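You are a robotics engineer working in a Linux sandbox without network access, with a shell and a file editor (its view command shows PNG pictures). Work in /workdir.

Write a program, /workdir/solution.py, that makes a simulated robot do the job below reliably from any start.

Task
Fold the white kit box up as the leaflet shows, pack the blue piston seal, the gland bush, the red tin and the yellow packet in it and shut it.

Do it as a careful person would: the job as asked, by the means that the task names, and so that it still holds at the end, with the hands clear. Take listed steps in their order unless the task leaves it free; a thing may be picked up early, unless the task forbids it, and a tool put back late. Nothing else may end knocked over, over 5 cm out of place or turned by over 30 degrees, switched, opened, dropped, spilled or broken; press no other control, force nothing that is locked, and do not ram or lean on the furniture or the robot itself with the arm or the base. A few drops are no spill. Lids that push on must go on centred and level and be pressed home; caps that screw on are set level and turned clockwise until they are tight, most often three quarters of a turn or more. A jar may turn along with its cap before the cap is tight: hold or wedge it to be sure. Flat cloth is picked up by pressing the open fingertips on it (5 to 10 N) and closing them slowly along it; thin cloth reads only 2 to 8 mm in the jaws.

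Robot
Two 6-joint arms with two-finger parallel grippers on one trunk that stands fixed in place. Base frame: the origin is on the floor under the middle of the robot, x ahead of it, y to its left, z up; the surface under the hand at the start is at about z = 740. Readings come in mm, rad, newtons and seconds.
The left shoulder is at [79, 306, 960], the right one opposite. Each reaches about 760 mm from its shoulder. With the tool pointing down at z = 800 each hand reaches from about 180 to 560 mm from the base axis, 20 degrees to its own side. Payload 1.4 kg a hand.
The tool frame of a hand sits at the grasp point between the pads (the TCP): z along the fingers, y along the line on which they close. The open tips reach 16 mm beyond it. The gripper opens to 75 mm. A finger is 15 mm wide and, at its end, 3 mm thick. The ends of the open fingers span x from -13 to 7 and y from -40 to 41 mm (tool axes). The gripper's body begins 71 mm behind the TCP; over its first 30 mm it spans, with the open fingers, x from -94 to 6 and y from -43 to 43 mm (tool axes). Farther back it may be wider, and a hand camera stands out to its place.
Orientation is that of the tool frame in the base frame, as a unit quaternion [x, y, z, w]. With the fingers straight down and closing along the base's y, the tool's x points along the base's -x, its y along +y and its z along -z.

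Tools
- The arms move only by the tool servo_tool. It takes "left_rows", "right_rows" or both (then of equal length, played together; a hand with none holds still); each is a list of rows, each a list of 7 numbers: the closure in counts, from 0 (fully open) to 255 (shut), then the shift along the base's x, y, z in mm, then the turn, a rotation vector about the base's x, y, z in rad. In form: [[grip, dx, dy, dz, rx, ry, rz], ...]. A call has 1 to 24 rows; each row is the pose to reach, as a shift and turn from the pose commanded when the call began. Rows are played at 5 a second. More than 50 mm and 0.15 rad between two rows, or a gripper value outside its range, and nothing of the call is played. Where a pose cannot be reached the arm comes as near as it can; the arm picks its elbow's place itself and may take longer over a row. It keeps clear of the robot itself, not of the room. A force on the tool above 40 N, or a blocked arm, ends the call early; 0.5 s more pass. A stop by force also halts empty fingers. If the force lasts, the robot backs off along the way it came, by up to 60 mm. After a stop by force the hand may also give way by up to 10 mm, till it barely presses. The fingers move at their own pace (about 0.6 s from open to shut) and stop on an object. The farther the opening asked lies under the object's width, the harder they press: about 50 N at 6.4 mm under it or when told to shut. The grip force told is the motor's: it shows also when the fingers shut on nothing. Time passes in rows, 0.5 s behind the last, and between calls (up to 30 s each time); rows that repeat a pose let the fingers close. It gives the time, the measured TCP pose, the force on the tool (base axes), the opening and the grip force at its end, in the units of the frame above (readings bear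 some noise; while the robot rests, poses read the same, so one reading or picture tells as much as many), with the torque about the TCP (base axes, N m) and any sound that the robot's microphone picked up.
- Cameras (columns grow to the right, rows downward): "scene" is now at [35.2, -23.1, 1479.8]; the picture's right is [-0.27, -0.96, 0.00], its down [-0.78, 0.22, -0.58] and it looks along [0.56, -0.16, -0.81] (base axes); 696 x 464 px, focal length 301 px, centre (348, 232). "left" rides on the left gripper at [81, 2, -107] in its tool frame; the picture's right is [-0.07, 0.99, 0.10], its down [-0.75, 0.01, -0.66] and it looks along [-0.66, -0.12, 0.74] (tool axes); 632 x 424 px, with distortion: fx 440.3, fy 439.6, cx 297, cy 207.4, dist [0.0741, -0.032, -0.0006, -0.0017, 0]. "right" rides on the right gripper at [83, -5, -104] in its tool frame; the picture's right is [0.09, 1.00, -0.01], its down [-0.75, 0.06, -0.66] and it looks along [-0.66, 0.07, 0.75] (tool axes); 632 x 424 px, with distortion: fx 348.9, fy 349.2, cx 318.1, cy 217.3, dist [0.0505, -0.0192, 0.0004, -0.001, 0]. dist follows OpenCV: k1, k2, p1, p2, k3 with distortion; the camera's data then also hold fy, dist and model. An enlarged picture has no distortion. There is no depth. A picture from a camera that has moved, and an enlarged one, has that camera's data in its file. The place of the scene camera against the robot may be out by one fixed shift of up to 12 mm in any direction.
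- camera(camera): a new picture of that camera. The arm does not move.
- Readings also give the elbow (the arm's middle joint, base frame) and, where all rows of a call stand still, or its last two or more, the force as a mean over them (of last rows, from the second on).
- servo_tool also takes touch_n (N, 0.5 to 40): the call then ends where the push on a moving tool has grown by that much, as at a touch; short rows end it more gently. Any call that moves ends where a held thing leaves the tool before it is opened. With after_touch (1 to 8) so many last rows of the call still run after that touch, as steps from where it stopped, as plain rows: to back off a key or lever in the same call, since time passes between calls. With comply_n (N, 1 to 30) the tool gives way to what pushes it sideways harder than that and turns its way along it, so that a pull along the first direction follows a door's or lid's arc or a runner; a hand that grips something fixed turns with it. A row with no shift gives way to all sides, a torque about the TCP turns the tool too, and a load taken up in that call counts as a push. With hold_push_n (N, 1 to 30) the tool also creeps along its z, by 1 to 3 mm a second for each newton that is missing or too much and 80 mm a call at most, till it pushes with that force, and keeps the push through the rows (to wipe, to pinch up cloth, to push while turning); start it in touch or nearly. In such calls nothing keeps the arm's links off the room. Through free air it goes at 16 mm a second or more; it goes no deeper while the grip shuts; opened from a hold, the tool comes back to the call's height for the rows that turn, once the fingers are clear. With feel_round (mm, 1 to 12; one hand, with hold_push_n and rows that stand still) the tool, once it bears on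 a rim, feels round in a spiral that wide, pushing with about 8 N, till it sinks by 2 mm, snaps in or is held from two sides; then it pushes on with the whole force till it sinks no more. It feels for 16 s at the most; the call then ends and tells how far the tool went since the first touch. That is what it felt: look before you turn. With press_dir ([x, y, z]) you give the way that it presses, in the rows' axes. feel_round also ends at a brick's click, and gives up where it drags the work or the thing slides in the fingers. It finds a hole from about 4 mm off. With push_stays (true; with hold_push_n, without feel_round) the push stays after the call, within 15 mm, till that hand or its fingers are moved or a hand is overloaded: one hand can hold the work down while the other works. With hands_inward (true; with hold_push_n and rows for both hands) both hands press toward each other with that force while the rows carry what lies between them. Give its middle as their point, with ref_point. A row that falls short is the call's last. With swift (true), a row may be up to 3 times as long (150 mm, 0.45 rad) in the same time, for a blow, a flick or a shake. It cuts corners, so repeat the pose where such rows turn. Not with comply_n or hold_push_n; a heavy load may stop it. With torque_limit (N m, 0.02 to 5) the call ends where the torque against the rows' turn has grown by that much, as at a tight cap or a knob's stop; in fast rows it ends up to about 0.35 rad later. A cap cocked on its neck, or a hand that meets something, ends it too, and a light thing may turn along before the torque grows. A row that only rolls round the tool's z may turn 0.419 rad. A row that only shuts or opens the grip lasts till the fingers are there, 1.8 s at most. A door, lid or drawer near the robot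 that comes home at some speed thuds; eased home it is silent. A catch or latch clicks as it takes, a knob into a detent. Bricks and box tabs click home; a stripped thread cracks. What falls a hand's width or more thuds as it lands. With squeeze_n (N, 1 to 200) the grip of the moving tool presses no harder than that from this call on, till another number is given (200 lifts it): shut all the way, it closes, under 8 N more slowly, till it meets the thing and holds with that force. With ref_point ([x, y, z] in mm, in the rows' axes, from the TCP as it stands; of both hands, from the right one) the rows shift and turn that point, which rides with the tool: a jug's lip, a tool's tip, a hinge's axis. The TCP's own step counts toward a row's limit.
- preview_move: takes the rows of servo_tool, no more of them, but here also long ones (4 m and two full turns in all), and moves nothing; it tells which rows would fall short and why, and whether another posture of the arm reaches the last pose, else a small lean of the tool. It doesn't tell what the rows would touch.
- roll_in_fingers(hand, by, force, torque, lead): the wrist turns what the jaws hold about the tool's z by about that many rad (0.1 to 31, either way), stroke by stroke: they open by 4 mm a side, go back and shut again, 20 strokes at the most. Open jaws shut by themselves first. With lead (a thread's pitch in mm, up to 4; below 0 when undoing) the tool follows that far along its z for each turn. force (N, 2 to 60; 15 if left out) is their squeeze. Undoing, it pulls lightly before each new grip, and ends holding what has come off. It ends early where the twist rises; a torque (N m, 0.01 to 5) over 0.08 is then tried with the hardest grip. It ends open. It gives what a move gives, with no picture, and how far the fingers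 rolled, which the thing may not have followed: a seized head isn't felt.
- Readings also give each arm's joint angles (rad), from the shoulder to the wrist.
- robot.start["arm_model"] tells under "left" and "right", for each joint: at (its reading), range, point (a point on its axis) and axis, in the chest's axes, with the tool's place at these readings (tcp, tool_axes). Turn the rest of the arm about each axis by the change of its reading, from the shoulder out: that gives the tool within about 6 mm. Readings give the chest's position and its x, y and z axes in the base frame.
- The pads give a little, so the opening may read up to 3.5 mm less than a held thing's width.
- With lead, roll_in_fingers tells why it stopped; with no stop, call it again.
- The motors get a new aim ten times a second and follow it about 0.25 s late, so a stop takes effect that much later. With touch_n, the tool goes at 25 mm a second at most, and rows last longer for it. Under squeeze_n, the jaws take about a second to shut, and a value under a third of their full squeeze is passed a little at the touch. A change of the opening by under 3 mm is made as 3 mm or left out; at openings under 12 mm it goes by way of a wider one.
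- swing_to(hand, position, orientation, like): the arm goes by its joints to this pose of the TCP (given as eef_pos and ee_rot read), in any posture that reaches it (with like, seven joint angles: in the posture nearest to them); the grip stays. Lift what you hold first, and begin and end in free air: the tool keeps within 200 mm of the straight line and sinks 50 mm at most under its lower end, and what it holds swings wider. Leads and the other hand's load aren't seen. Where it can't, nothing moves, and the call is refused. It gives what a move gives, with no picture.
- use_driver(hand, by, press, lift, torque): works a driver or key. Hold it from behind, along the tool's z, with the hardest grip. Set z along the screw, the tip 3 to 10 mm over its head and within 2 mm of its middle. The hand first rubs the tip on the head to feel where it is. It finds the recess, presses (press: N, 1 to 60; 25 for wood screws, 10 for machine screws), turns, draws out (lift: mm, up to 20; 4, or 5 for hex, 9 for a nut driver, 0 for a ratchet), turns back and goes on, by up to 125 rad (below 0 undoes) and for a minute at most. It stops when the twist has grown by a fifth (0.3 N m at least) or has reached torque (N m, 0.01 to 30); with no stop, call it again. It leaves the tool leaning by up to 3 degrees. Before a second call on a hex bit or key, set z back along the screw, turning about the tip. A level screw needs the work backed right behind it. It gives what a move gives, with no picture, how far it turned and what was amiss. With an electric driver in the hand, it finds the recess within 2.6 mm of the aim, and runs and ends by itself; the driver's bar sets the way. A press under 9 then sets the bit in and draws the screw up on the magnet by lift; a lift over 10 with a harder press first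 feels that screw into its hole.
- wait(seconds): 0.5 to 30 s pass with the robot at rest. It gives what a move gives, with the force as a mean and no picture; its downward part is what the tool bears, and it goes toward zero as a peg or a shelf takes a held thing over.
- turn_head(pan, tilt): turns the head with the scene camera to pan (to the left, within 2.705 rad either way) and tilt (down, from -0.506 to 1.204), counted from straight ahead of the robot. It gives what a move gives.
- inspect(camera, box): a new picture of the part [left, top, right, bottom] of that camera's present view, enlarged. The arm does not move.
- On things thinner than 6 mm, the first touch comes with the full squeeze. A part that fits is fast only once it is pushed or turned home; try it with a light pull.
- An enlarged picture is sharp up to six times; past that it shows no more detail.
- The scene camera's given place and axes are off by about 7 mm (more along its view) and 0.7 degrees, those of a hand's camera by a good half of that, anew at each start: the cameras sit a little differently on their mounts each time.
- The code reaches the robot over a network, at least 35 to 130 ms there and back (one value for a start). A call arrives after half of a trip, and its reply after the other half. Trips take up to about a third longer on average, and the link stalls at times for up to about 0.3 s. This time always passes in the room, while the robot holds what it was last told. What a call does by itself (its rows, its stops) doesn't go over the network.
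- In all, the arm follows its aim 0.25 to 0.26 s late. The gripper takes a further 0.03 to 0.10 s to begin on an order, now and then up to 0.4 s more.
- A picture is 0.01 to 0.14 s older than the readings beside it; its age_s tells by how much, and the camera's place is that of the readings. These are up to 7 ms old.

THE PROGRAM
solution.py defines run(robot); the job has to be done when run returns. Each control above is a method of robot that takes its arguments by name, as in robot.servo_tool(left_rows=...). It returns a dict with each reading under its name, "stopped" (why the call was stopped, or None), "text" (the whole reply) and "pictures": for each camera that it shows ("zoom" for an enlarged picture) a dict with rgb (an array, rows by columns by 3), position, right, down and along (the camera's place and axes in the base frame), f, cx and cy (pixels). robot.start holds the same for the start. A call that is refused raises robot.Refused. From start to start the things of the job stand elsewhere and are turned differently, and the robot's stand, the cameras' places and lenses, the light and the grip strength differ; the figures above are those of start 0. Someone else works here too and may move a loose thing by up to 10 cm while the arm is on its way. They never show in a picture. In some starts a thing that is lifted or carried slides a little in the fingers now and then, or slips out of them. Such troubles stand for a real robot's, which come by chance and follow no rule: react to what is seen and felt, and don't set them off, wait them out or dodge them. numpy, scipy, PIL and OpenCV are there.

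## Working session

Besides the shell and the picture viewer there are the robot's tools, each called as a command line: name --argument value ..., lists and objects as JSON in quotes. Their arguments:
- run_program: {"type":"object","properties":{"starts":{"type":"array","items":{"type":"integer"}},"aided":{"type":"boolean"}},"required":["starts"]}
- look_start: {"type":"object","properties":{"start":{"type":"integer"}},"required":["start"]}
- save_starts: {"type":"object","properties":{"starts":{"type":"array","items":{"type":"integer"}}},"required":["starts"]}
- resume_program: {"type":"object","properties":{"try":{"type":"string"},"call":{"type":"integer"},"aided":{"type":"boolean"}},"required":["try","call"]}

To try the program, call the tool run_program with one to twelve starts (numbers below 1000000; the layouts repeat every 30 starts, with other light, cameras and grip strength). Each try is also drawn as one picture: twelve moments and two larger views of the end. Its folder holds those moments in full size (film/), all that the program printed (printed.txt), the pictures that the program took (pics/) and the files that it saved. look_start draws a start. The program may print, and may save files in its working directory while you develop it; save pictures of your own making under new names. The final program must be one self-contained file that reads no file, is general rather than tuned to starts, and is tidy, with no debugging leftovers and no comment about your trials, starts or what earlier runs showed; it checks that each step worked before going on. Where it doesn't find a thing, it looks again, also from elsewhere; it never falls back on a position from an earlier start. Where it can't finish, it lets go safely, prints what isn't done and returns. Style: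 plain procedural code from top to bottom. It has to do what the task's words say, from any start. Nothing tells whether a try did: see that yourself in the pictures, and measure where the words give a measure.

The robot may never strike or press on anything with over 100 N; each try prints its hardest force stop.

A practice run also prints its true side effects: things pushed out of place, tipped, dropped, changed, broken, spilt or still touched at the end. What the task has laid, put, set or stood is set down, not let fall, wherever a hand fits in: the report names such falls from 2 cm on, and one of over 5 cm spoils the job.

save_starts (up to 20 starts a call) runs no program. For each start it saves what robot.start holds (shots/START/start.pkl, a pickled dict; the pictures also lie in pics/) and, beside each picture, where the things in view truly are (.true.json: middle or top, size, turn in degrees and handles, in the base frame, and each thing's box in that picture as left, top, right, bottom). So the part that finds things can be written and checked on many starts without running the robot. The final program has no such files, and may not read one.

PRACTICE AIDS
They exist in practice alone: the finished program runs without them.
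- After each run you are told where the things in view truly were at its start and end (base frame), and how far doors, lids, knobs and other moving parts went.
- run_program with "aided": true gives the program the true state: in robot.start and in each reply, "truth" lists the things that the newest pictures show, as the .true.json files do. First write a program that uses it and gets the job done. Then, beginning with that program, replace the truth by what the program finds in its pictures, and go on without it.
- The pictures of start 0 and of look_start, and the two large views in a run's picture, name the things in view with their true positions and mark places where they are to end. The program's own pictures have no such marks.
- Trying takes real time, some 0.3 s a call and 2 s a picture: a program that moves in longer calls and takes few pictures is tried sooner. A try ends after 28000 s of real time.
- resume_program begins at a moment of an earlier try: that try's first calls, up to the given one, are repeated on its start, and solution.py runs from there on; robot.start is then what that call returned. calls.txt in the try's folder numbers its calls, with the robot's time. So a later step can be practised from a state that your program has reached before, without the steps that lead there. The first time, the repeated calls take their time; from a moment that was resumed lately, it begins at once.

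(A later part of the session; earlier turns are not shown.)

```bash
cd /workdir && cat dev/parts/p1.py dev/parts/p3.py
```

```text
"""Fold the flat kit box, pack the four parts in it and shut it.

Lengths are in mm, forces in N and fold angles in degrees. A hand is named by
its side s: -1 is left, +1 is right. The box frame has its origin under the
middle of the floor panel, x to the right, y toward the lid and z up.
"""
import re
from types import SimpleNamespace

import cv2
import numpy as np
from scipy.ndimage import binary_fill_holes, distance_transform_edt, label, map_coordinates
from scipy.optimize import linear_sum_assignment
from scipy.spatial.transform import Rotation

S = SimpleNamespace()  # all that is known about the robot and the work
HAND = {-1: "left", 1: "right"}
Z = np.array([0, 0, 1.0])
rad, deg, norm = np.radians, np.degrees, np.linalg.norm


class Stuck(Exception):
    """A step could not be done."""


# ---------------------------------------------------------------- geometry


def sn(a):
    return np.sin(rad(a))


def cs(a):
    return np.cos(rad(a))


def wrap(a):
    return (a + 180) % 360 - 180


def unit(v):
    v = np.asarray(v, float)
    return v / (norm(v, axis=-1, keepdims=True) + 1e-12)


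def bearing_of(v):
    return deg(np.arctan2(v[1], v[0]))


def rot(v):
    """The rotation matrix of a rotation vector (rad)."""
    return cv2.Rodrigues(np.array(v, float))[0]


def rotvec(R):
    return Rotation.from_matrix(R).as_rotvec()


def spin(a):
    return rot([0, 0, rad(a)])


def axes(z, x):
    """Tool axes with z as given and x as near to the given way as can be."""
    z = unit(z)
    x = unit(np.array(x, float) - z * (z @ x))
    return np.c_[x, np.cross(z, x), z]


def about(point, turn):
    """The 4 x 4 motion that turns about a point (rotation vector in degrees)."""
    M = np.eye(4)
    M[:3, :3] = rot(rad(turn))
    M[:3, 3] = point - M[:3, :3] @ point
    return M


def apply(M, p):
    return np.asarray(p, float) @ M[:3, :3].T + M[:3, 3]


# ---------------------------------------------------------------- the box

CARD = 1.4  # half the card's thickness


def mirrored(half):
    return half + [(-x, y) for x, y in half[::-1]]


def make_panels():
    """name: (parent, point on the crease, crease axis, outline when flat)"""
    panels = {
        "floor": (None, None, None, mirrored([(86.5, -74), (86.5, 74)])),
        "front": ("floor", (0, -74), (-1, 0), mirrored([(87.4, -119), (87.4, -79), (86, -74)])),
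        "top": ("front", (0, -119), (-1, 0), mirrored([(83.1, -125.9), (83.1, -119)])),
        "inner": ("top", (0, -125.9), (-1, 0), mirrored(
            [(29.7, -167.5), (32, -170.5), (62.6, -170.5), (64.6, -167.5), (80.3, -167.5), (83.1, -125.9)])),
        "back": ("floor", (0, 74), (1, 0), mirrored([(86, 74), (86, 119.1)])),
        "lid": ("back", (0, 119.1), (1, 0), mirrored([(82.1, 119.1), (82.1, 256.4), (76.8, 257.6)])),
        "flap": ("lid", (0, 257.6), (1, 0), mirrored([(76.8, 257.6), (65.2, 293.1)])),
    }
    for s in (-1, 1):
        for name, parent, point, axis, outline in [
            ("side", "floor", (s * 86.5, 0), (0, -s), [(86.5, -70.8), (130.6, -70.8), (130.6, 70.8), (86.5, 70.8)]),
            ("front ear", ("side", s), (0, -70.8), (-1, 0),
             [(89.2, -70.8), (89.2, -128.3), (118.8, -128.3), (128.7, -108.3), (128.7, -70.8)]),
            ("back ear", ("side", s), (0, 70.8), (1, 0),
             [(128.7, 70.8), (128.7, 103), (118.8, 123), (89.2, 123), (89.2, 70.8)]),
            ("wing", "lid", (s * 82.1, 0), (0, -s),
             [(82.1, 125), (88.9, 126.8), (97.6, 132.6), (108.6, 146.8), (118.3, 165.5), (118.3, 235.7),
              (82.1, 249.6)]),
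        ]:
            panels[name, s] = (parent, point, axis, [(s * x, y) for x, y in outline][::s])
    return panels


PANELS = make_panels()
NAMES = list(PANELS)

# What is estimated from the pictures lies in one vector, S.x: the box's x, y and
# yaw, the table's height, how far the tray is rocked back, the fold angles, the
# error of the scene camera and, for each arm, the errors of its joints (0:6),
# of its stand (6:11) and of its camera's mount (11:17), and its sag (17:20).
TABLE, ROCK = 3, 4
FOLD = {name: 4 + i for i, name in enumerate(NAMES)}
UPRIGHT = [FOLD[name] for name in NAMES if isinstance(name, tuple)]  # folds that spring back to upright at most
SCENE = slice(19, 25)
ARM = {-1: slice(25, 45), 1: slice(45, 65)}
SPREAD = np.r_[0, 0, 0, 10, np.zeros(15), [9] * 3, [.7] * 3,
               ([2.5] * 6 + [8, 8, 3, .3, .3] + [4] * 3 + [.5] * 3 + [1] * 3) * 2]


def box_frame(x):
    M = np.eye(4)
    M[:3, :3] = spin(x[2])
    M[:3, 3] = x[0], x[1], x[TABLE]
    return M


def panel_frames(x):
    """For each panel, the motion from the flat blank to where it is."""
    F = [box_frame(x) @ about([0, 74, CARD], [-x[ROCK], 0, 0])]
    for name in NAMES[1:]:
        parent, point, axis, _ = PANELS[name]
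        F.append(F[NAMES.index(parent)] @ about([*point, CARD], np.array([*axis, 0]) * x[FOLD[name]]))
    return np.array(F)


def angle(name):
    return S.x[FOLD[name]]


def at(*p):
    """A point of the box frame in the base frame."""
    return apply(box_frame(S.x), p)


def along(*v):
    """A direction of the box frame in the base frame."""
    return spin(S.x[2]) @ np.array(v, float)


def tool(z, x=(0, -1, 0)):
    """Tool axes given in the box frame."""
    return spin(S.x[2]) @ axes(z, x)


# ---------------------------------------------------------------- the arms

JOINTS = [0, 1, 3, 4, 5, 6]
TIP = np.array([0, 0, 16.0])  # the fingertips in the tool frame
STIFFNESS = np.array([80, 80, 80, 10, 10, 10]) * 1e3  # of the joints, N mm / rad
MARGINS = rad([[3, 3, 22, 3, 3, 3], [-3] * 6])  # kept from the joints' limits
LAG = np.array([4, 13, 11, 7, 7, 8]) * 1e-3  # by how much friction keeps a joint back, rad


def arm_model(start, s):
    m, chest = start["arm_model"][HAND[s]], np.array(start["chest position"])
    return dict(at=np.array(m["at"])[JOINTS], range=np.array(m["range"])[JOINTS].T,
                point=np.array(m["point"])[JOINTS] + chest, axis=unit(np.array(m["axis"])[JOINTS]),
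                tcp=m["tcp"] + chest, R=Rotation.from_matrix(np.array(m["tool_axes"]).T).as_matrix())


def forward(s, q):
    """The TCP, the tool's axes and each joint's point and axis at these joint angles."""
    m, R, t, points, lines = S.model[s], np.eye(3), np.zeros(3), [], []
    for point, axis, a in zip(m["point"], m["axis"], q - m["at"]):
        points.append(R @ point + t)
        lines.append(R @ axis)
        R = R @ rot(axis * a)
        t = points[-1] - R @ point
    return R @ m["tcp"] + t, R @ m["R"], np.array(points), np.array(lines)


def inverse(s, p, R, q, limits=(-9, 9)):
    """Joint angles near q that bring the fingertips exactly, and the tool's axes nearly, to a pose of the TCP."""
    for k in range(60):
        p0, R0, points, lines = forward(s, q)
        weight = 200 if k < 8 else 25
        e = np.r_[p - p0 + (R - R0) @ TIP, weight * rotvec(R @ R0.T)]
        J = np.c_[np.cross(lines, p0 + R0 @ TIP - points), weight * lines]
        for _ in range(2):
            step = np.linalg.solve(J @ J.T + 25 * np.eye(6), J @ e)
            J[(q <= limits[0]) & (step < 0) | (q >= limits[1]) & (step > 0)] = 0
        if abs(e).max() < .02 or k > 8 and abs(step).max() < 1e-4:
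            break
        q = np.clip(q + step * min(1, .3 / (abs(step).max() + 1e-9)), *limits)
    return q, norm(e[:3]), deg(norm(e[3:]) / weight)


def stand(s, x):
    """Where the arm's stand truly is, as a motion from where it is said to be."""
    c = x[ARM[s]]
    M = about(S.model[s]["point"][0], [c[9], c[10], 0])
    M[:3, 3] += c[6:9]
    return M


def joint_errors(s, q, x):
    c = x[ARM[s]]
    p, R, points, lines = forward(s, q)
    lever = (np.cross(p + R @ [-40, 0, -130] - points, -Z) * lines).sum(1) / 300
    return rad(c[:6] + lever * c[[17, 17, 18, 19, 19, 19]])


def true_pose(s, q, x=None):
    """The fingertips, the tool's axes and the joints as they truly lie at these joint readings."""
    x = S.x if x is None else x
    M = stand(s, x)
    p, R, points, _ = forward(s, q + joint_errors(s, q, x))
    return apply(M, p + R @ TIP), M[:3, :3] @ R, apply(M, points)


def true_inverse(s, tip, R, q):
    """The joint readings for a true pose, and by how many degrees the tool has to lean away from it."""
    M, limits = np.linalg.inv(stand(s, S.x)), S.model[s]["range"] + MARGINS
    for _ in range(2):
        errors = joint_errors(s, q, S.x)
        q, miss, lean = inverse(s, apply(M, tip - R @ TIP), M[:3, :3] @ R, q + errors, limits + errors)
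        q = q - errors
    return q, lean if miss < 4 else 180


def read_pose(s):
    return np.array(S.reply[HAND[s] + "_eef_pos"]), Rotation.from_quat(S.reply[HAND[s] + "_ee_rot"]).as_matrix()


def read_joints(s):
    return inverse(s, *read_pose(s), np.array(S.reply[HAND[s] + "_joint angles"])[JOINTS])[0]


def gap(s):
    return S.reply[HAND[s] + "_finger_gap"]


def tip_now(s):
    return true_pose(s, read_joints(s))[0]


def aim(s):
    return true_pose(s, S.arm[s]["q"])[:2]


def tip_jacobian(s, q):
    p, R, points, lines = forward(s, q)
    return np.cross(lines, p + R @ TIP - points)


def stiffness(s):
    J = tip_jacobian(s, S.arm[s]["q"])
    return np.linalg.inv(J.T @ (J / STIFFNESS[:, None]))


def push_now(s):
    """The force with which the fingertips press, from how far they trail their command."""
    return S.arm[s]["push"] + stiffness(s) @ (aim(s)[0] - tip_now(s))


def call(name, **arguments):
    reply = getattr(S.robot, name)(**arguments)
    if "left_eef_pos" in reply:
        S.reply = reply
        S.clicks += sum(line.count("click") for line in reply["text"].split("\n") if "heard" in line)
    return reply


def plan(paths, speed, ramp):
    """Each arm's state at every row along paths of (tip, tool axes[, opening[, push]])."""
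    here = {s: (*aim(s), S.arm[s]["gap"], S.arm[s]["push"]) for s in paths}
    state, rows = S.arm, []
    for k in range(max(map(len, paths.values()))):
        there, n = {}, 1
        for s, path in paths.items():
            tip, R, opening, push = (*path[min(k, len(path) - 1)], None, None)[:4]
            a = here[s]
            b = there[s] = tip, R, a[2] if opening is None else opening, 0 * Z if push is None else push
            n = max(n, norm(b[0] - a[0]) / speed, norm(rotvec(R @ a[1].T)) / .13, norm(b[3] - a[3]) / ramp)
        for u in np.linspace(0, 1, int(np.ceil(n - .01)) + 1)[1:]:
            state = dict(state)
            for s, old in state.items():
                q, opening, push = old["q"], old["gap"], old["push"]
                if s in paths:
                    a, b = here[s], there[s]
                    tip, opening, push = (a[j] + (b[j] - a[j]) * u for j in (0, 2, 3))
                    q, lean = true_inverse(s, tip, rot(u * rotvec(b[1] @ a[1].T)) @ a[1], q)
                    if lean > 30:
                        raise Stuck(f"the {HAND[s]} hand cannot reach {tip.round()}")
                lag = np.clip(old["lag"] + 2 * (q - old["q"]), -LAG, LAG)
                low, high = S.model[s]["range"]
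                command = np.clip(q + lag + tip_jacobian(s, q) @ push / STIFFNESS, low + .04, high - .04)
                state[s] = dict(q=q, lag=lag, gap=opening, push=push, command=forward(s, command)[:2])
            rows.append(state)
        here = there
    return rows


def make_rows(states, hands):
    """The arguments of one call that plays the first states, and for each row the number of its state."""
    rows, index = {s: [] for s in hands}, []
    last = {s: S.arm[s]["command"] for s in hands}
    for j, state in enumerate(states):
        step = {s: (state[s]["command"][0] - last[s][0], rotvec(state[s]["command"][1] @ last[s][1].T)) for s in hands}
        n = int(max(max(norm(d) / 48, norm(w) / .135) for d, w in step.values())) + 1
        if index and (len(index) + n > 24 or max(norm(r[-1][4:]) for r in rows.values()) > 1.4):
            break
        for s in hands:
            p, R = S.arm[s]["command"]
            for u in np.linspace(0, 1, n + 1)[1:]:
                rows[s].append([round(255 * (1 - state[s]["gap"] / 75))] + np.r_[
                    last[s][0] + u * step[s][0] - p, rotvec(rot(u * step[s][1]) @ last[s][1] @ R.T)].tolist())
            last[s] = state[s]["command"]
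        index += [j] * n
    return {HAND[s] + "_rows": r for s, r in rows.items()}, index


def command_afresh(s):
    """After a stop, the pose that rows count from is known only roughly; this pins it down again."""
    p, R = S.arm[s]["command"]
    S.unsure.discard(s)
    call("swing_to", hand=HAND[s], position=p.tolist(), orientation=Rotation.from_matrix(R).as_quat().tolist())


def move(paths, speed=40, ramp=3, **options):
    """Play the hands' paths together, leaving out a few rows if need be; speed is in mm a row, ramp in N a row."""
    states, hands, stops, left_out = plan(paths, speed, ramp), list(paths), 0, 0
    at_rest = {s: read_pose(s) for s in HAND if s not in paths}
    while states:
        rows, index = make_rows(states, hands)
        short = re.search(r"row (\d+): ([^;]*)", call("preview_move", **rows)["text"])
        if short:
            del states[index[int(short.group(1)) - 1]]
            left_out += 1
            if left_out > 5:
                raise Stuck(short.group(2))
            continue
        stopped = call("servo_tool", **rows, **options)["stopped"]
        row = re.search(r"row (\d+)", stopped or "")
        j = index[min(len(index), int(row.group(1))) - 1] if row else index[-1]
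        S.arm, states = {s: dict(a) for s, a in states[j].items()}, states[j + (not stopped):]
        if stopped:
            hands, stops, options, S.unsure = list(HAND), stops + 1, {}, set(HAND)
            for s in HAND:
                S.arm[s]["command"] = at_rest.get(s, read_pose(s))
            if "left the tool" not in stopped or stops > 3:
                for s in HAND:
                    S.arm[s].update(q=read_joints(s), push=0 * Z)
                raise Stuck(stopped)
    for s in S.unsure & set(paths):
        if S.arm[s]["gap"] > 70 and aim(s)[0][2] > S.x[TABLE] + 60:
            command_afresh(s)


def go(s, *path, **options):
    move({s: path}, **options)


def rise(s, height=75, opening=None):
    """Waypoints that take the push off and lift the hand."""
    tip, R = aim(s)
    return [(tip, R, opening), (np.r_[tip[:2], max(tip[2], S.x[TABLE] + height)], R)]


# ---------------------------------------------------------------- getting to know the robot and the table


def upright(heading, lean=0):
    """Tool axes pointing down, leaning toward the heading, with the camera looking that way."""
    return spin(heading) @ axes([sn(lean), 0, -cs(lean)], [-1, 0, 0])


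def above(x, y, height):
    return np.array([x, y, S.x[TABLE] + height])


def clear_view(*hands):
    """Take the hands out to the sides."""
    move({s: rise(s, 170) + [(above(220, -s * 520, 220), upright(-s * 30))] for s in hands})


def stand_back(s):
    """Take a hand out of the other one's way."""
    aside = 265 + max(0, -s * S.lid_place[1])
    if -s * aim(s)[0][1] < aside:
        go(s, *rise(s, 90))
        travel(s, above(330, -s * (aside + 60), 120), upright(0))


def steady(view):
    """Take a hand's view of the box into the estimate, first seeking how the camera is truly turned."""
    s, (eye, _) = view["side"], camera_pose(view, S.x)
    wide = 9 if S.cov[ARM[s], ARM[s]][5, 5] > 3 else 3
    turns = np.stack(np.meshgrid(*[np.linspace(-wide, wide, 15)] * 3), -1).reshape(-1, 3)
    motions = np.array([about(eye, turn) for turn in turns])
    best = motions[support(view, S.x, wide * 1.2, motions).argmax()]
    P = visible_edges(view, S.x, *camera_pose(view, S.x))[1][::6]
    if len(P) < 8:
        return False
    seen, x = project(view, *camera_pose(view, S.x), apply(best, P)), S.x
    for _ in range(3):
        u = project(view, *camera_pose(view, x), P)
        J = np.array([(project(view, *camera_pose(view, x + d), P) - u).ravel() / .01 for d in .01 * np.eye(len(x))])
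        x = S.x + S.cov @ J @ np.linalg.solve(J.T @ S.cov @ J + 400 * np.eye(u.size), (seen - u).ravel() + (x - S.x) @ J)
    x, cov, share = refine([view], S.x, S.cov, (14, 10, 7, 4, 2, 1.2, 1.2), x)
    if share > .55:
        S.x, S.cov = x, cov
    return share > .55


def see_blank():
    """Find the flat blank anywhere on the table."""
    for _ in range(3):
        S.overview = take(0)
        x, _, _ = refine([S.overview], find_blank(S.overview), loosen({0: 20, 1: 20, 2: 5}), (10, 7, 5))
        view = take(0, edge_points(x, S.overview["position"])[0])
        x, cov, share = refine([view], np.r_[x[:3], S.x[3:]], loosen({0: 20, 1: 20, 2: 5}), start=x)
        if share > .6:
            S.x, S.cov = x, cov
            return
        clear_view(-1, 1)
    raise Stuck("the flat box is not to be seen")


def survey():
    """Find the blank, and learn roughly from it how the arms and the cameras are off."""
    clear_view(-1, 1)
    call("turn_head", pan=0, tilt=1.05)
    see_blank()
    map_table(S.overview)
    S.place = choose_place()
    S.lid_place = np.array([352, S.place[1] / 2, -90])
    find_parts(PARTS)
    for x, y, height, lean in [(250, 380, 200, 10), (370, 330, 170, 0), (290, 190, 130, 0)]:
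        paths = {}
        for s in HAND:
            d = at(0, 40, 0) - above(x, -s * y, 0)
            paths[s] = [(above(x, -s * y, height), upright(np.clip(bearing_of(d), -75, 75), lean))]
        move(paths)
        for s in HAND:
            if not steady(take(s)):
                see_blank()


def feel_height(s):
    """Touch the card with upright fingertips, to learn how high they truly are."""
    def height(x):
        return true_pose(s, read_joints(s), x)[0][2] - x[TABLE]

    for _ in range(2):
        R = tool(-Z, [s * .3, -1, 0])
        go(s, *[(at(s * 110, 0, z), R, 0) for z in (25, 15, 8, 3)], *[(at(s * 110, 0, 3), R, 0, -9 * Z)] * 2, speed=20)
        J = np.array([(height(S.x + d) - height(S.x)) / .01 for d in .01 * np.eye(len(S.x))])
        gain, miss = S.cov @ J / (J @ S.cov @ J + .5), 2.4 - height(S.x)
        S.x, S.cov = S.x + gain * miss, S.cov - np.outer(gain, J @ S.cov)
        if abs(miss) < 3:
            break
    park(s)


def calibrate():
    """Look at the blank from the postures of the work to come, to learn exactly where the fingertips are."""
    park(-1, 1)
    for x, y, height, inward, ahead, camera in [(125, -90, 60, 10, 0, 125), (125, -110, 50, 22, 12, 90), (75, -40, 45, 31, 12, 25),
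                                                (110, 110, 70, 50, 18, 0), (110, 170, 50, 30, 20, 0), (130, -20, 70, 0, 0, 0)]:
        move({s: [(at(s * x, y, height), tool([-s * sn(inward), sn(ahead), -cs(inward)], [s * sn(camera), -cs(camera), 0]), 75)]
              for s in HAND})
        for s in HAND:
            if not steady(take(s)):
                see_blank()
    for s in HAND:
        feel_height(s)


def fit_box(changed, hands, rocks, shift, turn, step):
    """Seek the box near where it was, standing or rocked back, and tell whether the pictures bear it out."""
    spread, start, fits = np.r_[6, 6, 3, np.zeros(len(S.x) - 3)], S.x.copy(), []
    spread[ROCK:SCENE.start] = abs(start[ROCK:SCENE.start]) > 10
    for name, low, high in changed:
        start[FOLD[name]], spread[FOLD[name]] = (low + high) / 2, min(5, (high - low) / 8)
    P = edge_points(start, S.overview["position"])[0][(EDGES[:, 2] < 150) | (start[FOLD["back"]] > 10)]
    views = [take(0, np.vstack([P + d * (shift + 5) for d in np.vstack([np.eye(3), -np.eye(3)])]))]
    views += [take(s) for s in hands]
    for rock in rocks:
        start[ROCK], start[FOLD["back"]], spread[ROCK] = rock, rock or start[FOLD["back"]], rock > 0
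        x = seek_pose(views, start, shift, turn, step)
        for reaches in [(6, 4, 3), (2.5, 2, 2)]:
            for fold in changed:
                x = seek_angle(views, x, *fold)
            x, _, share = refine(views, x, np.diag(spread ** 2), reaches, play=2)
        fits.append((share, x))
    share, x = max(fits, key=lambda fit: fit[0])
    x[UPRIGHT] = np.minimum(x[UPRIGHT], 93)
    if share > .5:
        S.x = x
    return share > .5


def look(*changed, hands=()):
    """See how the box lies now, and tell whether the hands could stay where they were for that.

    For each fold that may have moved much, changed holds its name and its lowest and highest angle.
    """
    rocks = {S.x[ROCK], .88 * S.x[ROCK]}
    if fit_box(changed, hands, rocks, 24, 12, 4) or fit_box(changed, hands, rocks, 128, 32, 8):
        return True
    let_go()
    clear_view(-1, 1)
    if not fit_box(changed, (), {k * angle("back") * (angle("back") > 10) for k in (0, .88, 1)}, 160, 48, 8):
        raise Stuck("the box is not to be seen")
    return False
```

```bash
cd /workdir && cat dev/parts/p5.py dev/parts/p6.py dev/parts/p8.py dev/parts/p9.py
```

```text
# ---------------------------------------------------------------- folding the tray

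FRONT = ("front", "top", "inner")  # the panels of the double front wall


def hold(s, x, y, force, out=31, ahead=12, turn=25, brace=(0, 0)):
    """Pin the card to the table with shut fingertips."""
    R = tool([-s * sn(out), sn(ahead), -cs(out)], [s * sn(turn), -cs(turn), 0])
    go(s, *rise(s), *[(at(x, y, z), R, 0) for z in (75, 20, 10, 4)], (at(x, y, 4), R, 0, along(*brace, -force)), ramp=5)


def park(*hands):
    move({s: rise(s) + [(at(s * 190, -20, 100), tool(-Z, [s * .6, -1, 0]), 75)] for s in hands}, ramp=5)


def pin(s, x, y, force, **lean):
    """Hold the floor down, and see that the box has not been moved meanwhile."""
    for _ in range(3):
        if S.arm[s]["push"].any() and norm(aim(s)[0] - at(x, y, 4)) < 8:
            return
        if -s * (aim(-s)[0] - at(0, 0, 0)) @ along(1, 0, 0) < 100:
            park(-s)
        hold(s, x, y, force, **lean)
        look()


def lift_edge(s, crease, out, length, camera, fold, inward):
    """Break a crease: press an open finger against the panel's cut edge and wipe that upward, step by step.

    Gives the angle reached, or None if the edge slipped off. Even then it stays a little raised, and holds better
    the next time.
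    """
    def arc(a):
        return cs(a) * out + sn(a) * Z

    out = along(*out)
    R = axes(-arc(81), along(*camera))
    edge = at(*crease) - 22 * arc(-9) + length * arc(fold) - min(8, length * sn(fold)) * Z
    down = 3 * (length * sn(fold) < 8) * Z
    go(s, *rise(s), *[(edge + 11 * out + z * Z, R, 44) for z in (75, 20, 12, 6)], (edge + 7 * out, R),
       (edge + 7 * out, R, 44, -down))
    go(s, (edge, R, 44, -down - inward * arc(fold)))
    origin, upward = np.r_[tip_now(s)[:2], edge[2] + 2] - length * arc(fold), 180 / length
    for _ in range(20):
        go(s, (origin + length * arc(fold), R, 44, upward * arc(fold + 90) - inward * arc(fold)), ramp=8)
        way = tip_now(s) - origin
        before, fold = fold, deg(np.arctan2(way[2], way @ out))
        upward += 1.5 * (length * sn(fold - before) < 3)
        if norm(way) < length - 12:
            return None
        if fold > 38:
            return fold


def crank(s, crease, y, radius, fold, R, force):
    """Push a raised panel round its crease as far as it goes and press it flat, so that it springs back upright."""
    def arc(a, f, way):
        push = f * along(-s * sn(way), 0, cs(way))
        return at(s * (crease + radius * cs(a) + 5 * sn(a)), y, 1 + radius * sn(a) - 5 * cs(a)) + .3 * push, R, 0, push

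    needed = 2
    for _ in range(16):
        go(s, arc(fold + 18, needed, fold + 12), speed=6, ramp=4)
        push = push_now(s)
        x, _, z = (tip_now(s) - .3 * push - at(s * crease, y, 1)) @ spin(S.x[2])
        fold = deg(np.arctan2(z, s * x) + 5 / np.hypot(x, z)) % 360
        needed = np.clip(push @ along(-s * sn(fold), 0, cs(fold)), 0, 16)
        if fold > 150:
            break
    go(s, arc(fold + 10, needed + 3, fold + 15), *[arc(170, force, 180)] * 2, ramp=5)
    go(s, arc(fold, 0, 0), (arc(fold, 0, 0)[0] + along(s * 30, 0, 50), R), speed=15, ramp=8)


def lift_side(s, inward):
    pin(-s, -s * 15, 0, 26, out=38, ahead=8, turn=10, brace=(s * 4, 0))
    lift_edge(s, (s * 86.5, 0, 0), (s, 0, 0), 44.5, (0, -1, 0), angle(("side", s)), inward)
    tip, R = tip_now(s), aim(s)[1]
    go(s, (tip + along(s * 5, 0, 0), R), (at(s * 130, 0, 50), R), ramp=6)


def fold_side(s):
    pin(-s, -s * 15, 0, 26, out=38, ahead=8, turn=10, brace=(s * 4, 0))
    R = tool([-s * sn(28), 0, -cs(28)])
    go(s, *[(at(s * x, 0, z), R, 0) for x, z in [(145, 30), (145, 12), (140, 4), (125, 4), (119, 11)]])
    crank(s, 86.5, 0, 34, 30, R, 25)
    park(s)


def fold_ear(s, end):
    """Sweep an ear in round its upright crease; end is -1 at the front and +1 at the back."""
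    path, radius = [], 43 + end
    for a in np.linspace(-68, 172, 16):
        lean = np.interp(a, [40, 130], [.36, 0])
        R = tool([-s * lean, sn(20), -cs(20)]) if end > 0 else \
            tool([-s * lean, 0, -1], [s * sn(np.interp(a, [-45, 40], [50, 35])), cs(35), 0])
        path.append((at(s * (90 - radius * sn(a)), end * (71 + radius * cs(a)), 14), R, 0,
                     (a > 0) * 1.5 * along(-s * cs(a), -end * sn(a), 0)))
    go(s, *rise(s), (path[0][0] + 60 * Z, path[0][1], 0))
    go(s, *path, speed=20)
    go(s, (path[-2][0], R), (path[-3][0] + 60 * Z, R), speed=20)


def fold_ears(s):
    """Fold in the ears of a side that still stand out, and push the side upright again."""
    pin(-s, -s * 33, -15, 16, turn=0)
    for end, name in [(-1, "front ear"), (1, "back ear")]:
        if angle((name, s)) < 74:
            fold_ear(s, end)
    R = tool([-s * sn(25), 0, -cs(25)])
    go(s, *rise(s), *[(at(s * x, 0, z), R, 0, along(-s * f, 0, 0)) for x, z, f in [
        (135, 75, 0), (135, 22, 0), (110, 25, 0), (90, 28, 2), (90, 28, 2), (110, 35, 0), (135, 75, 0)]], speed=25)


def pin_for_front(s):
    pin(-s, -s * 4, 28, 25, ahead=3, brace=(0, -2))


def lift_front(s, inward):
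    """Lift the front panels by their edge and swing them upright, so that they spring back half way."""
    pin(-s, -s * 12, 20, 25, out=41, ahead=-3, turn=18, brace=(0, -3))
    fold = lift_edge(s, (s * 20, -74, 0), (0, -1, 0), 93.5, (s, 0, 0), angle("front"), inward)
    if fold:
        go(s, *[(at(s * 20, -52 - 92 * cs(a), 92 * sn(a) - 2), tool([-s * sn(.4 * (a - fold)), sn(9), -1], [s, 0, 0]), 44,
                 2 * along(0, sn(a), cs(a)) + 4 * along(0, cs(a), -sn(a))) for a in np.linspace(fold, 92, 6)], speed=12)
    tip, R = tip_now(s), aim(s)[1]
    go(s, (tip + along(0, -5, 5), R), (tip + along(0, -20, 25), R), speed=15, ramp=6)


def crease_top(s):
    """Straddle the raised front panels and press the lowest one down, so that the other finger bends the upper ones."""
    def pose(front, off, opening, lean, force=0):
        R = tool([-s * .3, sn(lean), -cs(lean)], [s, 0, 0])
        tip = at(s * 45, -77 - 34 * cs(front), 34 * sn(front) + off) + s * R[:, 1] * opening / 2
        return tip, R, opening, -force * Z

    pin_for_front(s)
    front = angle("front")
    width = 60 * cs(front + 15)
    go(s, *rise(s, 95), pose(front, 70, 65, 15), pose(front, 25, 65, 15), pose(front, 6, 60, 15), speed=20)
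    settle(s)
    go(s, pose(front, 4, 60, 15), *[pose(front, 4, width, 15)] * 2)
    go(s, *[pose(front * (1 - u), 3, width - 3 * u, 15 * (1 - u), 8 + 14 * u) for u in (.2, .4, .6, .8, 1, 1, 1)], speed=6)
    go(s, pose(10, 5, width, 5), *[pose(10, 8, 60, 10)] * 2, pose(10, 70, 60, 10), ramp=8)


def raise_front(s):
    """Scoop up the inner wall, grip it and carry it up, which sets the front wall's crease."""
    def pose(front, lean):
        return (at(s * 25, -74 - 45 * cs(front) - 18 * sn(lean), 45 * sn(front) + 18 * cs(lean)),
                tool([-s * .4, sn(lean), -cs(lean)], [s, 0, 0]))

    pin_for_front(s)
    tip, R = pose(0, 20)
    go(s, (at(s * 25, -152, 70), R, 60), (at(s * 25, -152, 17), R), (at(s * 25, -140, 17), R, 45),
       (tip, R, 20), (tip, R, 8), speed=20)
    go(s, *[(tip, R, 0)] * 2)
    go(s, *[(*pose(front, lean), 0, 5 * along(0, sn(front), cs(front)))
            for front, lean in [(20, 20), (40, 17), (60, 10), (88, 0), (88, 0)]], speed=6)
    tip = pose(60, 0)[0]
    go(s, pose(88, 0), (tip, pose(0, 10)[1], 30), (tip + 50 * Z, R), speed=15)


def at_front(s, yz, opening, lean):
    """A waypoint with the jaws across the front wall and the inner fingertip at yz."""
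    R = tool([-s * .35, sn(lean), -cs(lean)], [s, 0, 0])
    return at(s * 45, *yz) + s * R[:, 1] * opening / 2, R, opening


def roll_front(s):
    """Roll the inner wall over the ears with one finger, till the double wall stands between the jaws."""
    def on_inner(folds, off):
        a = np.cumsum(folds)
        return -74 - cs(a) @ [45, 6.9, 33] - off * sn(a[2]), sn(a) @ [45, 6.9, 33] - off * cs(a[2])

    pin_for_front(s)
    start = _, top, inner = [angle(name) for name in FRONT]
    if sum(start) > 225:
        go(s, *rise(s, 90), *[at_front(s, (-50, z), 45, 4) for z in (90, 50, 11)], speed=15)
        return
    go(s, *rise(s, 110), at_front(s, (on_inner(start, 22)[0], 110), 0, 20),
       *[at_front(s, on_inner(start, off), 0, 20) for off in (22, 15, 8)], speed=20)
    extra = 0 * Z
    for folds, off, opening, lean, push in [
            ((62, top + 3, inner), 6, 0, 20, (.7, 0)), ((76, top + 5, inner), 6, 0, 20, (.7, 0)),
            ((84, top + 10, inner + 3), 5, 0, 20, (1, -1)), ((90, top + 20, inner + 5), 4, 15, 18, (1, -2)),
            ((90, 70, 7), 3, 50, 14, (1, -3)), ((90, 88, 10), 2, 55, 10, (0, -5)), ((90, 100, 15), 2, 55, 8, (-1, -6)),
            ((90, 103, 28), 1, 45, 6, (-2, -7)), ((90, 100, 43), 0, 30, 4, (0, -7))]:
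        tip, R, _ = at_front(s, on_inner(folds, off), opening, lean)
        push = along(0, *push) + extra
        go(s, (tip + .4 * push, R, opening, push), speed=8)
        extra = extra + .5 * stiffness(s) @ along(*(aim(s)[0] - tip_now(s)) @ spin(S.x[2]) * [0, 1, 1])
        extra *= 3 / max(3, norm(extra))


def latch_front(s):
    """Take the double wall loosely, press on its top with the other hand and pinch its foot till the tabs click."""
    before = S.clicks
    for opening in (22, 16, 11, 6):
        width = max(opening, 9.7)
        go(s, *[(*at_front(s, (width - 75.4, 11), width, 2)[:2], opening, -4 * Z)] * 2)
    R, (tip, Q) = tool([s * sn(26), sn(4), -cs(26)], [-s * sn(8), -cs(8), 0]), aim(s)
    go(-s, *rise(-s), (at(-s * 60, -69, 70), R), (at(-s * 60, -69, 52), R), (at(-s * 60, -69, 47), R, 0, -24 * Z),
       speed=20, ramp=6)
    for squeeze, down in [(9, 10), (13, 14), (18, 20)]:
        if S.clicks < before + 2:
            go(s, *[(tip, Q, 0, -down * Z)] * 6, squeeze_n=squeeze)
    go(s, *[(tip, Q, 0, -6 * Z)] * 4, squeeze_n=5)
    go(s, *[(tip, Q, 40)] * 2, squeeze_n=200)
    park(-s)


# ---------------------------------------------------------------- folding the lid


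def lid_frame(back, lid=0, wing=0, flap=0, s=1, tipped=0):
    """The motion, in the box frame, of the lid, a wing or the flap; the box may be tipped up on its front edge."""
    return about([0, -75, 0], [tipped, 0, 0]) @ about([0, 74, CARD], [back, 0, 0]) \
        @ about([0, 119.1, CARD], [lid, 0, 0]) @ about([s * 82.1, 0, CARD], [0, -s * wing, 0]) \
        @ about([0, 257.6, CARD], [flap, 0, 0])


def from_side(s, M, x, y, slant, opening, off=0, push=0, dip=0):
    """A waypoint with the jaws round a panel (moved by M) from its side."""
    R = M[:3, :3] @ rot(rad([0, -s * dip, 0])) @ axes([-s * cs(slant), -sn(slant), 0], [0, -1, 0])
    return at(*apply(M, [s * x, y, CARD + off])), spin(S.x[2]) @ R, opening, push * along(*M[:3, 2])


def tip_box(s):
    """Take the box by its front wall, tip it up on that edge and draw it back till the lid is in reach."""
    def pose(tipped, up=0):
        M = about([0, -75, 0], [tipped, 0, 0])
        return at(*apply(M, [s * 45, -70.5, 18])) + up * Z, spin(S.x[2]) @ M[:3, :3] @ axes([-s * .35, 0, -1], [s, 0, 0])

    go(s, (*pose(0, 55), 30), pose(0), speed=20)
    go(s, *[(*pose(0), 0)] * 6, squeeze_n=20)
    lifted = pose(15, 6)
    S.x[:3] = S.lid_place
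    go(s, lifted, pose(15, 6), pose(15), (*pose(15), 0, -3 * Z), speed=20)


def raise_lid(s):
    """Get a finger under the tipped box's wing, then lift the lid while the other hand pins the floor."""
    path = [from_side(s, lid_frame(-3, tipped=15), x, 195, -10, 50, 5, dip=20) for x in (150, 125, 92)]
    go(s, *rise(s, 110), (path[0][0] + 60 * Z, *path[0][1:]), *path, speed=25)
    go(s, from_side(s, lid_frame(0, tipped=15), 92, 195, -10, 20, 8, dip=15))
    tip, R = aim(-s)
    go(-s, *[(tip, R, 35)] * 3, (tip + 70 * Z, R), squeeze_n=200)
    hold(-s, -s * 32, -15, 20, 30, 13, 70)
    go(s, *[from_side(s, lid_frame(back), 92, 195, slant, 20, 8, push, dip) for back, slant, push, dip in [
        (32, 10, 2.5, 16), (50, 20, 2.5, 10), (70, 25, 2, 4), (92, 28, 1.5, 0), (92, 28, 1.5, 0)]], speed=12)


def take_lid(s):
    """Get open jaws round a wing of the lid, which already stands up."""
    pin(-s, -s * 32, -15, 20, out=30, ahead=13, turn=70)
    M = lid_frame(angle("back"), wing=angle(("wing", s)), s=s)
    path = [from_side(s, M, x, 195, 10, 50, dip=20) for x in (160, 130, 100)]
    go(s, *rise(s, 150), *path, speed=25)


def twist_wings(s):
    """Grip both wings and bend them up against each other."""
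    def pose(k, back, wing, opening=0, x=100):
        return from_side(k, lid_frame(back, wing=wing, s=k), x, 195, 20, opening)

    go(s, from_side(s, lid_frame(62), 100, 195, 20, 20, 5), *[pose(s, 62, 0)] * 3, speed=15)
    M = lid_frame(62, wing=angle(("wing", -s)), s=-s)
    path = [from_side(-s, M, x, 195, slant, 50, dip=dip) for x, slant, dip in [(160, 10, 22), (125, 14, 16), (100, 20, 0)]]
    go(-s, *rise(-s, 80), (at(-s * 170, 40, 130), path[0][1], 50), *path, *[pose(-s, 62, 0)] * 3, speed=25)
    move({k: [pose(k, 62 - wing / 8, wing) for wing in (15, 30, 45, 55)] for k in HAND})
    for bent in (s, -s):
        for steps in (np.linspace(0, 1, 6), np.linspace(1, 0, 6)):
            move({k: [pose(k, 55, 55 + u * (69 if k == bent else -24)) for u in steps] for k in HAND})
    move({k: [pose(k, 52, 58), *[pose(k, 52, 58, 25)] * 2, pose(k, 52, 58, 25, 150)] for k in HAND})


def twist_flap(s):
    pin(-s, -s * 32, -15, 20, out=30, ahead=13, turn=70)
    path = [from_side(s, lid_frame(angle("back")), x, 278, 0, 60, dip=25) for x in (140, 100, 45)]
    go(s, (at(s * 160, 100, 190), path[0][1], 60), *path, speed=25)
    go(s, *[from_side(s, lid_frame(back), x, 278, slant, 24, 8, push, dip) for back, x, slant, push, dip in [
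        (60, 45, 10, .5, 18), (75, 42, 25, .8, 8), (88, 40, 40, .8, 0), (90, 38, 48, .8, 0)]], speed=15)
    go(s, *[from_side(s, lid_frame(90), 38, 277, 48, 0)] * 3)
    go(s, *[from_side(s, lid_frame(90 - 42 * u, flap=125 * u), 38, 277, 48, 0) for u in np.linspace(0, 1, 9)])
    go(s, *[from_side(s, lid_frame(50, flap=flap), 38, y, 48, opening) for flap, y, opening in [
        (100, 277, 0), (75, 277, 0), (75, 277, 25), (75, 277, 25), (75, 325, 25)]])
    go(s, (aim(s)[0] + along(s * 120, -30, 0), aim(s)[1]), (at(s * 200, 60, 170), tool([-s * .5, 0, -1])))


def on_lid(s, back, off=2):
    return at(*apply(lid_frame(back), [s * 20, 180, CARD + off])), tool([-s * sn(28), sn(16), -cs(28)]), 0


def lay_lid(s):
    """Press the lid down on the table; the tray rocks up behind it."""
    back = angle("back")
    go(s, *rise(s, 150), (at(s * 100, 60, 170), *on_lid(s, 0)[1:]), on_lid(s, back, 70), on_lid(s, back, 25),
       *[on_lid(s, b) for b in np.linspace(back + 3, 0, 5)], (*on_lid(s, 0), -15 * Z), speed=15, ramp=5)
    S.x[ROCK] = back


def let_lid_up(s):
    back = angle("back")
    go(s, *[on_lid(s, b) for b in np.linspace(0, back + 3, 5)], on_lid(s, back, 70),
       (at(s * 160, 100, 170), on_lid(s, 0)[1]), speed=15, ramp=5)


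def fold_wing(s):
    R = tool([-s * sn(32), sn(20), -cs(32)])
    go(s, *rise(s, 150), (at(s * 160, 160, 150), R, 0), *[(at(s * x, 200, z), R) for x, z in [(145, 30), (140, 16), (125, 16), (108, 16)]])
    crank(s, 82.1, 200, 26, 42, R, 15)
    go(s, (at(s * 160, 160, 120), R), (at(s * 170, 90, 110), tool([-s * .2, 0, -1], [s * .5, -1, 0]), 75))


def set_tray_down(s):
    def pose(rock, z=4):
        return at(*apply(about([0, 74, 0], [-rock, 0, 0]), [s * 20, 15, z])), R, 0

    R, rock = tool([-s * sn(20), 0, -cs(20)], [s * sn(30), -cs(30), 0]), S.x[ROCK]
    go(s, *rise(s, 150), (pose(rock)[0] + 110 * Z, R, 0), pose(rock, 20), speed=25)
    go(s, *[pose(a) for a in np.linspace(rock, 0, 5)], (*pose(0), -8 * Z), speed=6)


# ---------------------------------------------------------------- the steps of the leaflet


def let_go():
    """Set down what is held, open the jaws and lift both hands."""
    for s in HAND:
        try:
            tip, R = aim(s)
            if S.held.pop(s, None) and gap(s) > 20:
                tip = above(*tip[:2], 8)
                go(s, (tip, R), speed=12)
            go(s, *[(tip, R, min(75, gap(s) + 14))] * 3, (np.r_[tip[:2], max(tip[2], S.x[TABLE] + 90)], R),
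               speed=15, ramp=6, squeeze_n=200)
            command_afresh(s)
        except (Stuck, S.robot.Refused) as trouble:
            print("while letting go:", trouble)


def attempt(action, *arguments):
    """Do an action and tell whether it ran to its end; if not, let go, so that it can be tried again."""
    try:
        action(*arguments)
        return True
    except (Stuck, S.robot.Refused) as trouble:
        print(f"{action.__name__}: {trouble}")
        let_go()
        return False


def make_room():
    """Set aside what is in the way and slide the blank to where both hands can work on it."""
    for _ in range(20):
        strokes = route(S.place)
        if not attempt(advance_blank, strokes):
            clear_view(-1, 1)
            see_blank()
            find_parts(PARTS)
        elif not strokes:
            return
    raise Stuck("the blank does not slide to its place")


def look_at_front(s, *changed):
    go(s, *rise(s, 80), (at(s * 135, -115, 80), tool(-Z, [s, -.2, 0]), 75))
    look(*changed, hands=[s])


def put_side_up(s):
    side = "side", s
    for inward in (10, 12, 8, 14) * 3:
        if angle(side) < 11:
            attempt(lift_side, s, inward)
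            look((side, -2, 60), hands=[s])
        else:
            attempt(fold_side, s)
            look((side, 10, 130), (("front ear", s), -70, 30), (("back ear", s), -70, 30), hands=[s])
        if angle(side) > 74:
            return
    raise Stuck(f"the {HAND[s]} side does not stay up")


def turn_ears_in(s):
    ears = ("front ear", s), ("back ear", s)
    for _ in range(4):
        attempt(fold_ears, s)
        look((("side", s), 55, 115), *[(ear, 0, 150) for ear in ears], hands=[s])
        if min(map(angle, ears)) > 74:
            return
    raise Stuck(f"the {HAND[s]} ears do not stay in")


def put_front_up(s):
    """Break the front wall's lower and upper crease, in the order in which they give, and raise it."""
    for inward in (11, 12, 13, 12, 14, 15) * 3:
        if angle("top") > 14:
            attempt(raise_front, s)
            look_at_front(s, ("front", 0, 80), ("top", 0, 55))
        else:
            attempt(crease_top, s) if angle("front") > 33 else attempt(lift_front, s, inward)
            look_at_front(s, ("front", -2, 55), ("top", -2, 55))
        if angle("top") > 14 and angle("front") > 28:
            return
    raise Stuck("the front wall does not stay up")


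def lock_front(s):
    before = S.clicks
    for tries in range(6):
        if attempt(roll_front, s):
            attempt(latch_front, s)
        if S.clicks < before + 2:
            look_at_front(s, ("front", 20, 95), ("top", 10, 100), ("inner", 0, 110))
        if S.clicks >= before + 2 or tries > 1 and angle("front") > 80 and sum(map(angle, FRONT)) > 255:
            S.x[[FOLD[name] for name in FRONT]] = 89.5, 83, 97
            S.x[[FOLD[name, k] for name in ("side", "front ear") for k in HAND]] = 89.5
            go(s, *rise(s, 80), (at(s * 110, -70, 80), aim(s)[1]), speed=20)
            look(("front", 20, 95), hands=HAND)
            if angle("front") > 80:
                return
            before = S.clicks
            look_at_front(s, ("front", 20, 95), ("top", 10, 100), ("inner", 0, 110))
    raise Stuck("the front wall's tabs do not click home")


def put_lid_up(s):
    for _ in range(4):
        if attempt(take_lid, s) if angle("back") > 20 else attempt(tip_box, -s) and attempt(raise_lid, s):
            attempt(twist_wings, s)
        look(("back", 0, 70), (("wing", -1), 0, 100), (("wing", 1), 0, 100), hands=HAND)
        if min(angle(("wing", k)) for k in HAND) > 25:
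            return
    raise Stuck("the lid does not come up")


def bend_flap(s):
    for _ in range(4):
        attempt(twist_flap, s)
        look(("back", 10, 60), ("flap", 0, 120), hands=[s])
        if angle("flap") > 50:
            return
    raise Stuck("the lid's flap does not stay bent")


def stand_wing_up(s):
    for _ in range(5):
        park(s)
        if attempt(lay_lid, -s) and look(("back", angle("back") - 15, angle("back") + 10)):
            done = attempt(fold_wing, s)
            if look((("wing", s), 30, 115), hands=[s]) and done:
                attempt(let_lid_up, -s)
        if angle(("wing", s)) > 80:
            return
    raise Stuck(f"the lid's {HAND[s]} wing does not stay up")


def fold_box():
    for s in (-1, 1):
        put_side_up(s)
    for s in (1, -1):
        turn_ears_in(s)
    put_front_up(-1)
    lock_front(-1)
    put_lid_up(1)
    bend_flap(1)
    for s in (-1, 1):
        stand_wing_up(s)
    park(-1)
    set_tray_down(1)
    S.x[ROCK] = 0
    park(1)
    look(("back", 10, 60), hands=HAND)


def pack(name):
    taken = see_packed()
    for _ in range(6):
        if not attempt(carry_in, name, free_spot(name, taken)):
            clear_view(-1, 1)
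            look()
        if see_packed().sum() > taken.sum() + 250:
            return
        find_parts([name])
    raise Stuck(f"the {name} cannot be brought into the box")


def shut_box(s):
    look(("back", 15, 60), hands=HAND)
    for _ in range(3):
        attempt(shut_lid, s)
        S.x[FOLD["flap"]] = 86
        move({k: rise(k, 130) + [(at(k * 150, -20, z), tool(-Z, [k, -1, 0]), 75) for z in (130, 50)] for k in HAND})
        if not fit_box([("back", 60, 100), ("lid", 30, 105)], HAND, [0], 24, 12, 4):
            look(("back", 25, 95), ("lid", 0, 100), ("flap", 10, 90), hands=HAND)
        if angle("back") + angle("lid") > 174:
            return
    raise Stuck("the lid does not stay shut")

# ---------------------------------------------------------------- the job


def begin(robot):
    S.robot, S.reply, S.clicks = robot, robot.start, 0
    S.model = {s: arm_model(robot.start, s) for s in HAND}
    S.x, S.cov = np.zeros(len(SPREAD)), np.diag(SPREAD ** 2)
    S.x[2], S.x[TABLE] = -90, 740
    S.arm, S.mount, S.parts, S.held, S.unsure = {}, {}, {}, {}, set()
    for s in HAND:
        p, R = read_pose(s)
        picture = robot.start["pictures"][HAND[s]]
        S.arm[s] = dict(q=read_joints(s), lag=np.zeros(6), gap=75, push=0 * Z, command=(p, R))
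        S.mount[s] = (picture["position"] - p) @ R, R.T @ picture_axes(picture)


def run(robot):
    begin(robot)
    left_to_do = ["fold the box", *[f"pack the {name}" for name in SPOTS], "shut the box"]
    try:
        survey()
        make_room()
        calibrate()
        fold_box()
        left_to_do.pop(0)
        for name in SPOTS:
            pack(name)
            left_to_do.pop(0)
        shut_box(-1)
        print("The box is folded, packed and shut.")
    except (Stuck, robot.Refused) as trouble:
        print(f"Gave up because {trouble}. Not done: {', '.join(left_to_do)}.")
        let_go()
    attempt(clear_view, -1, 1)
```

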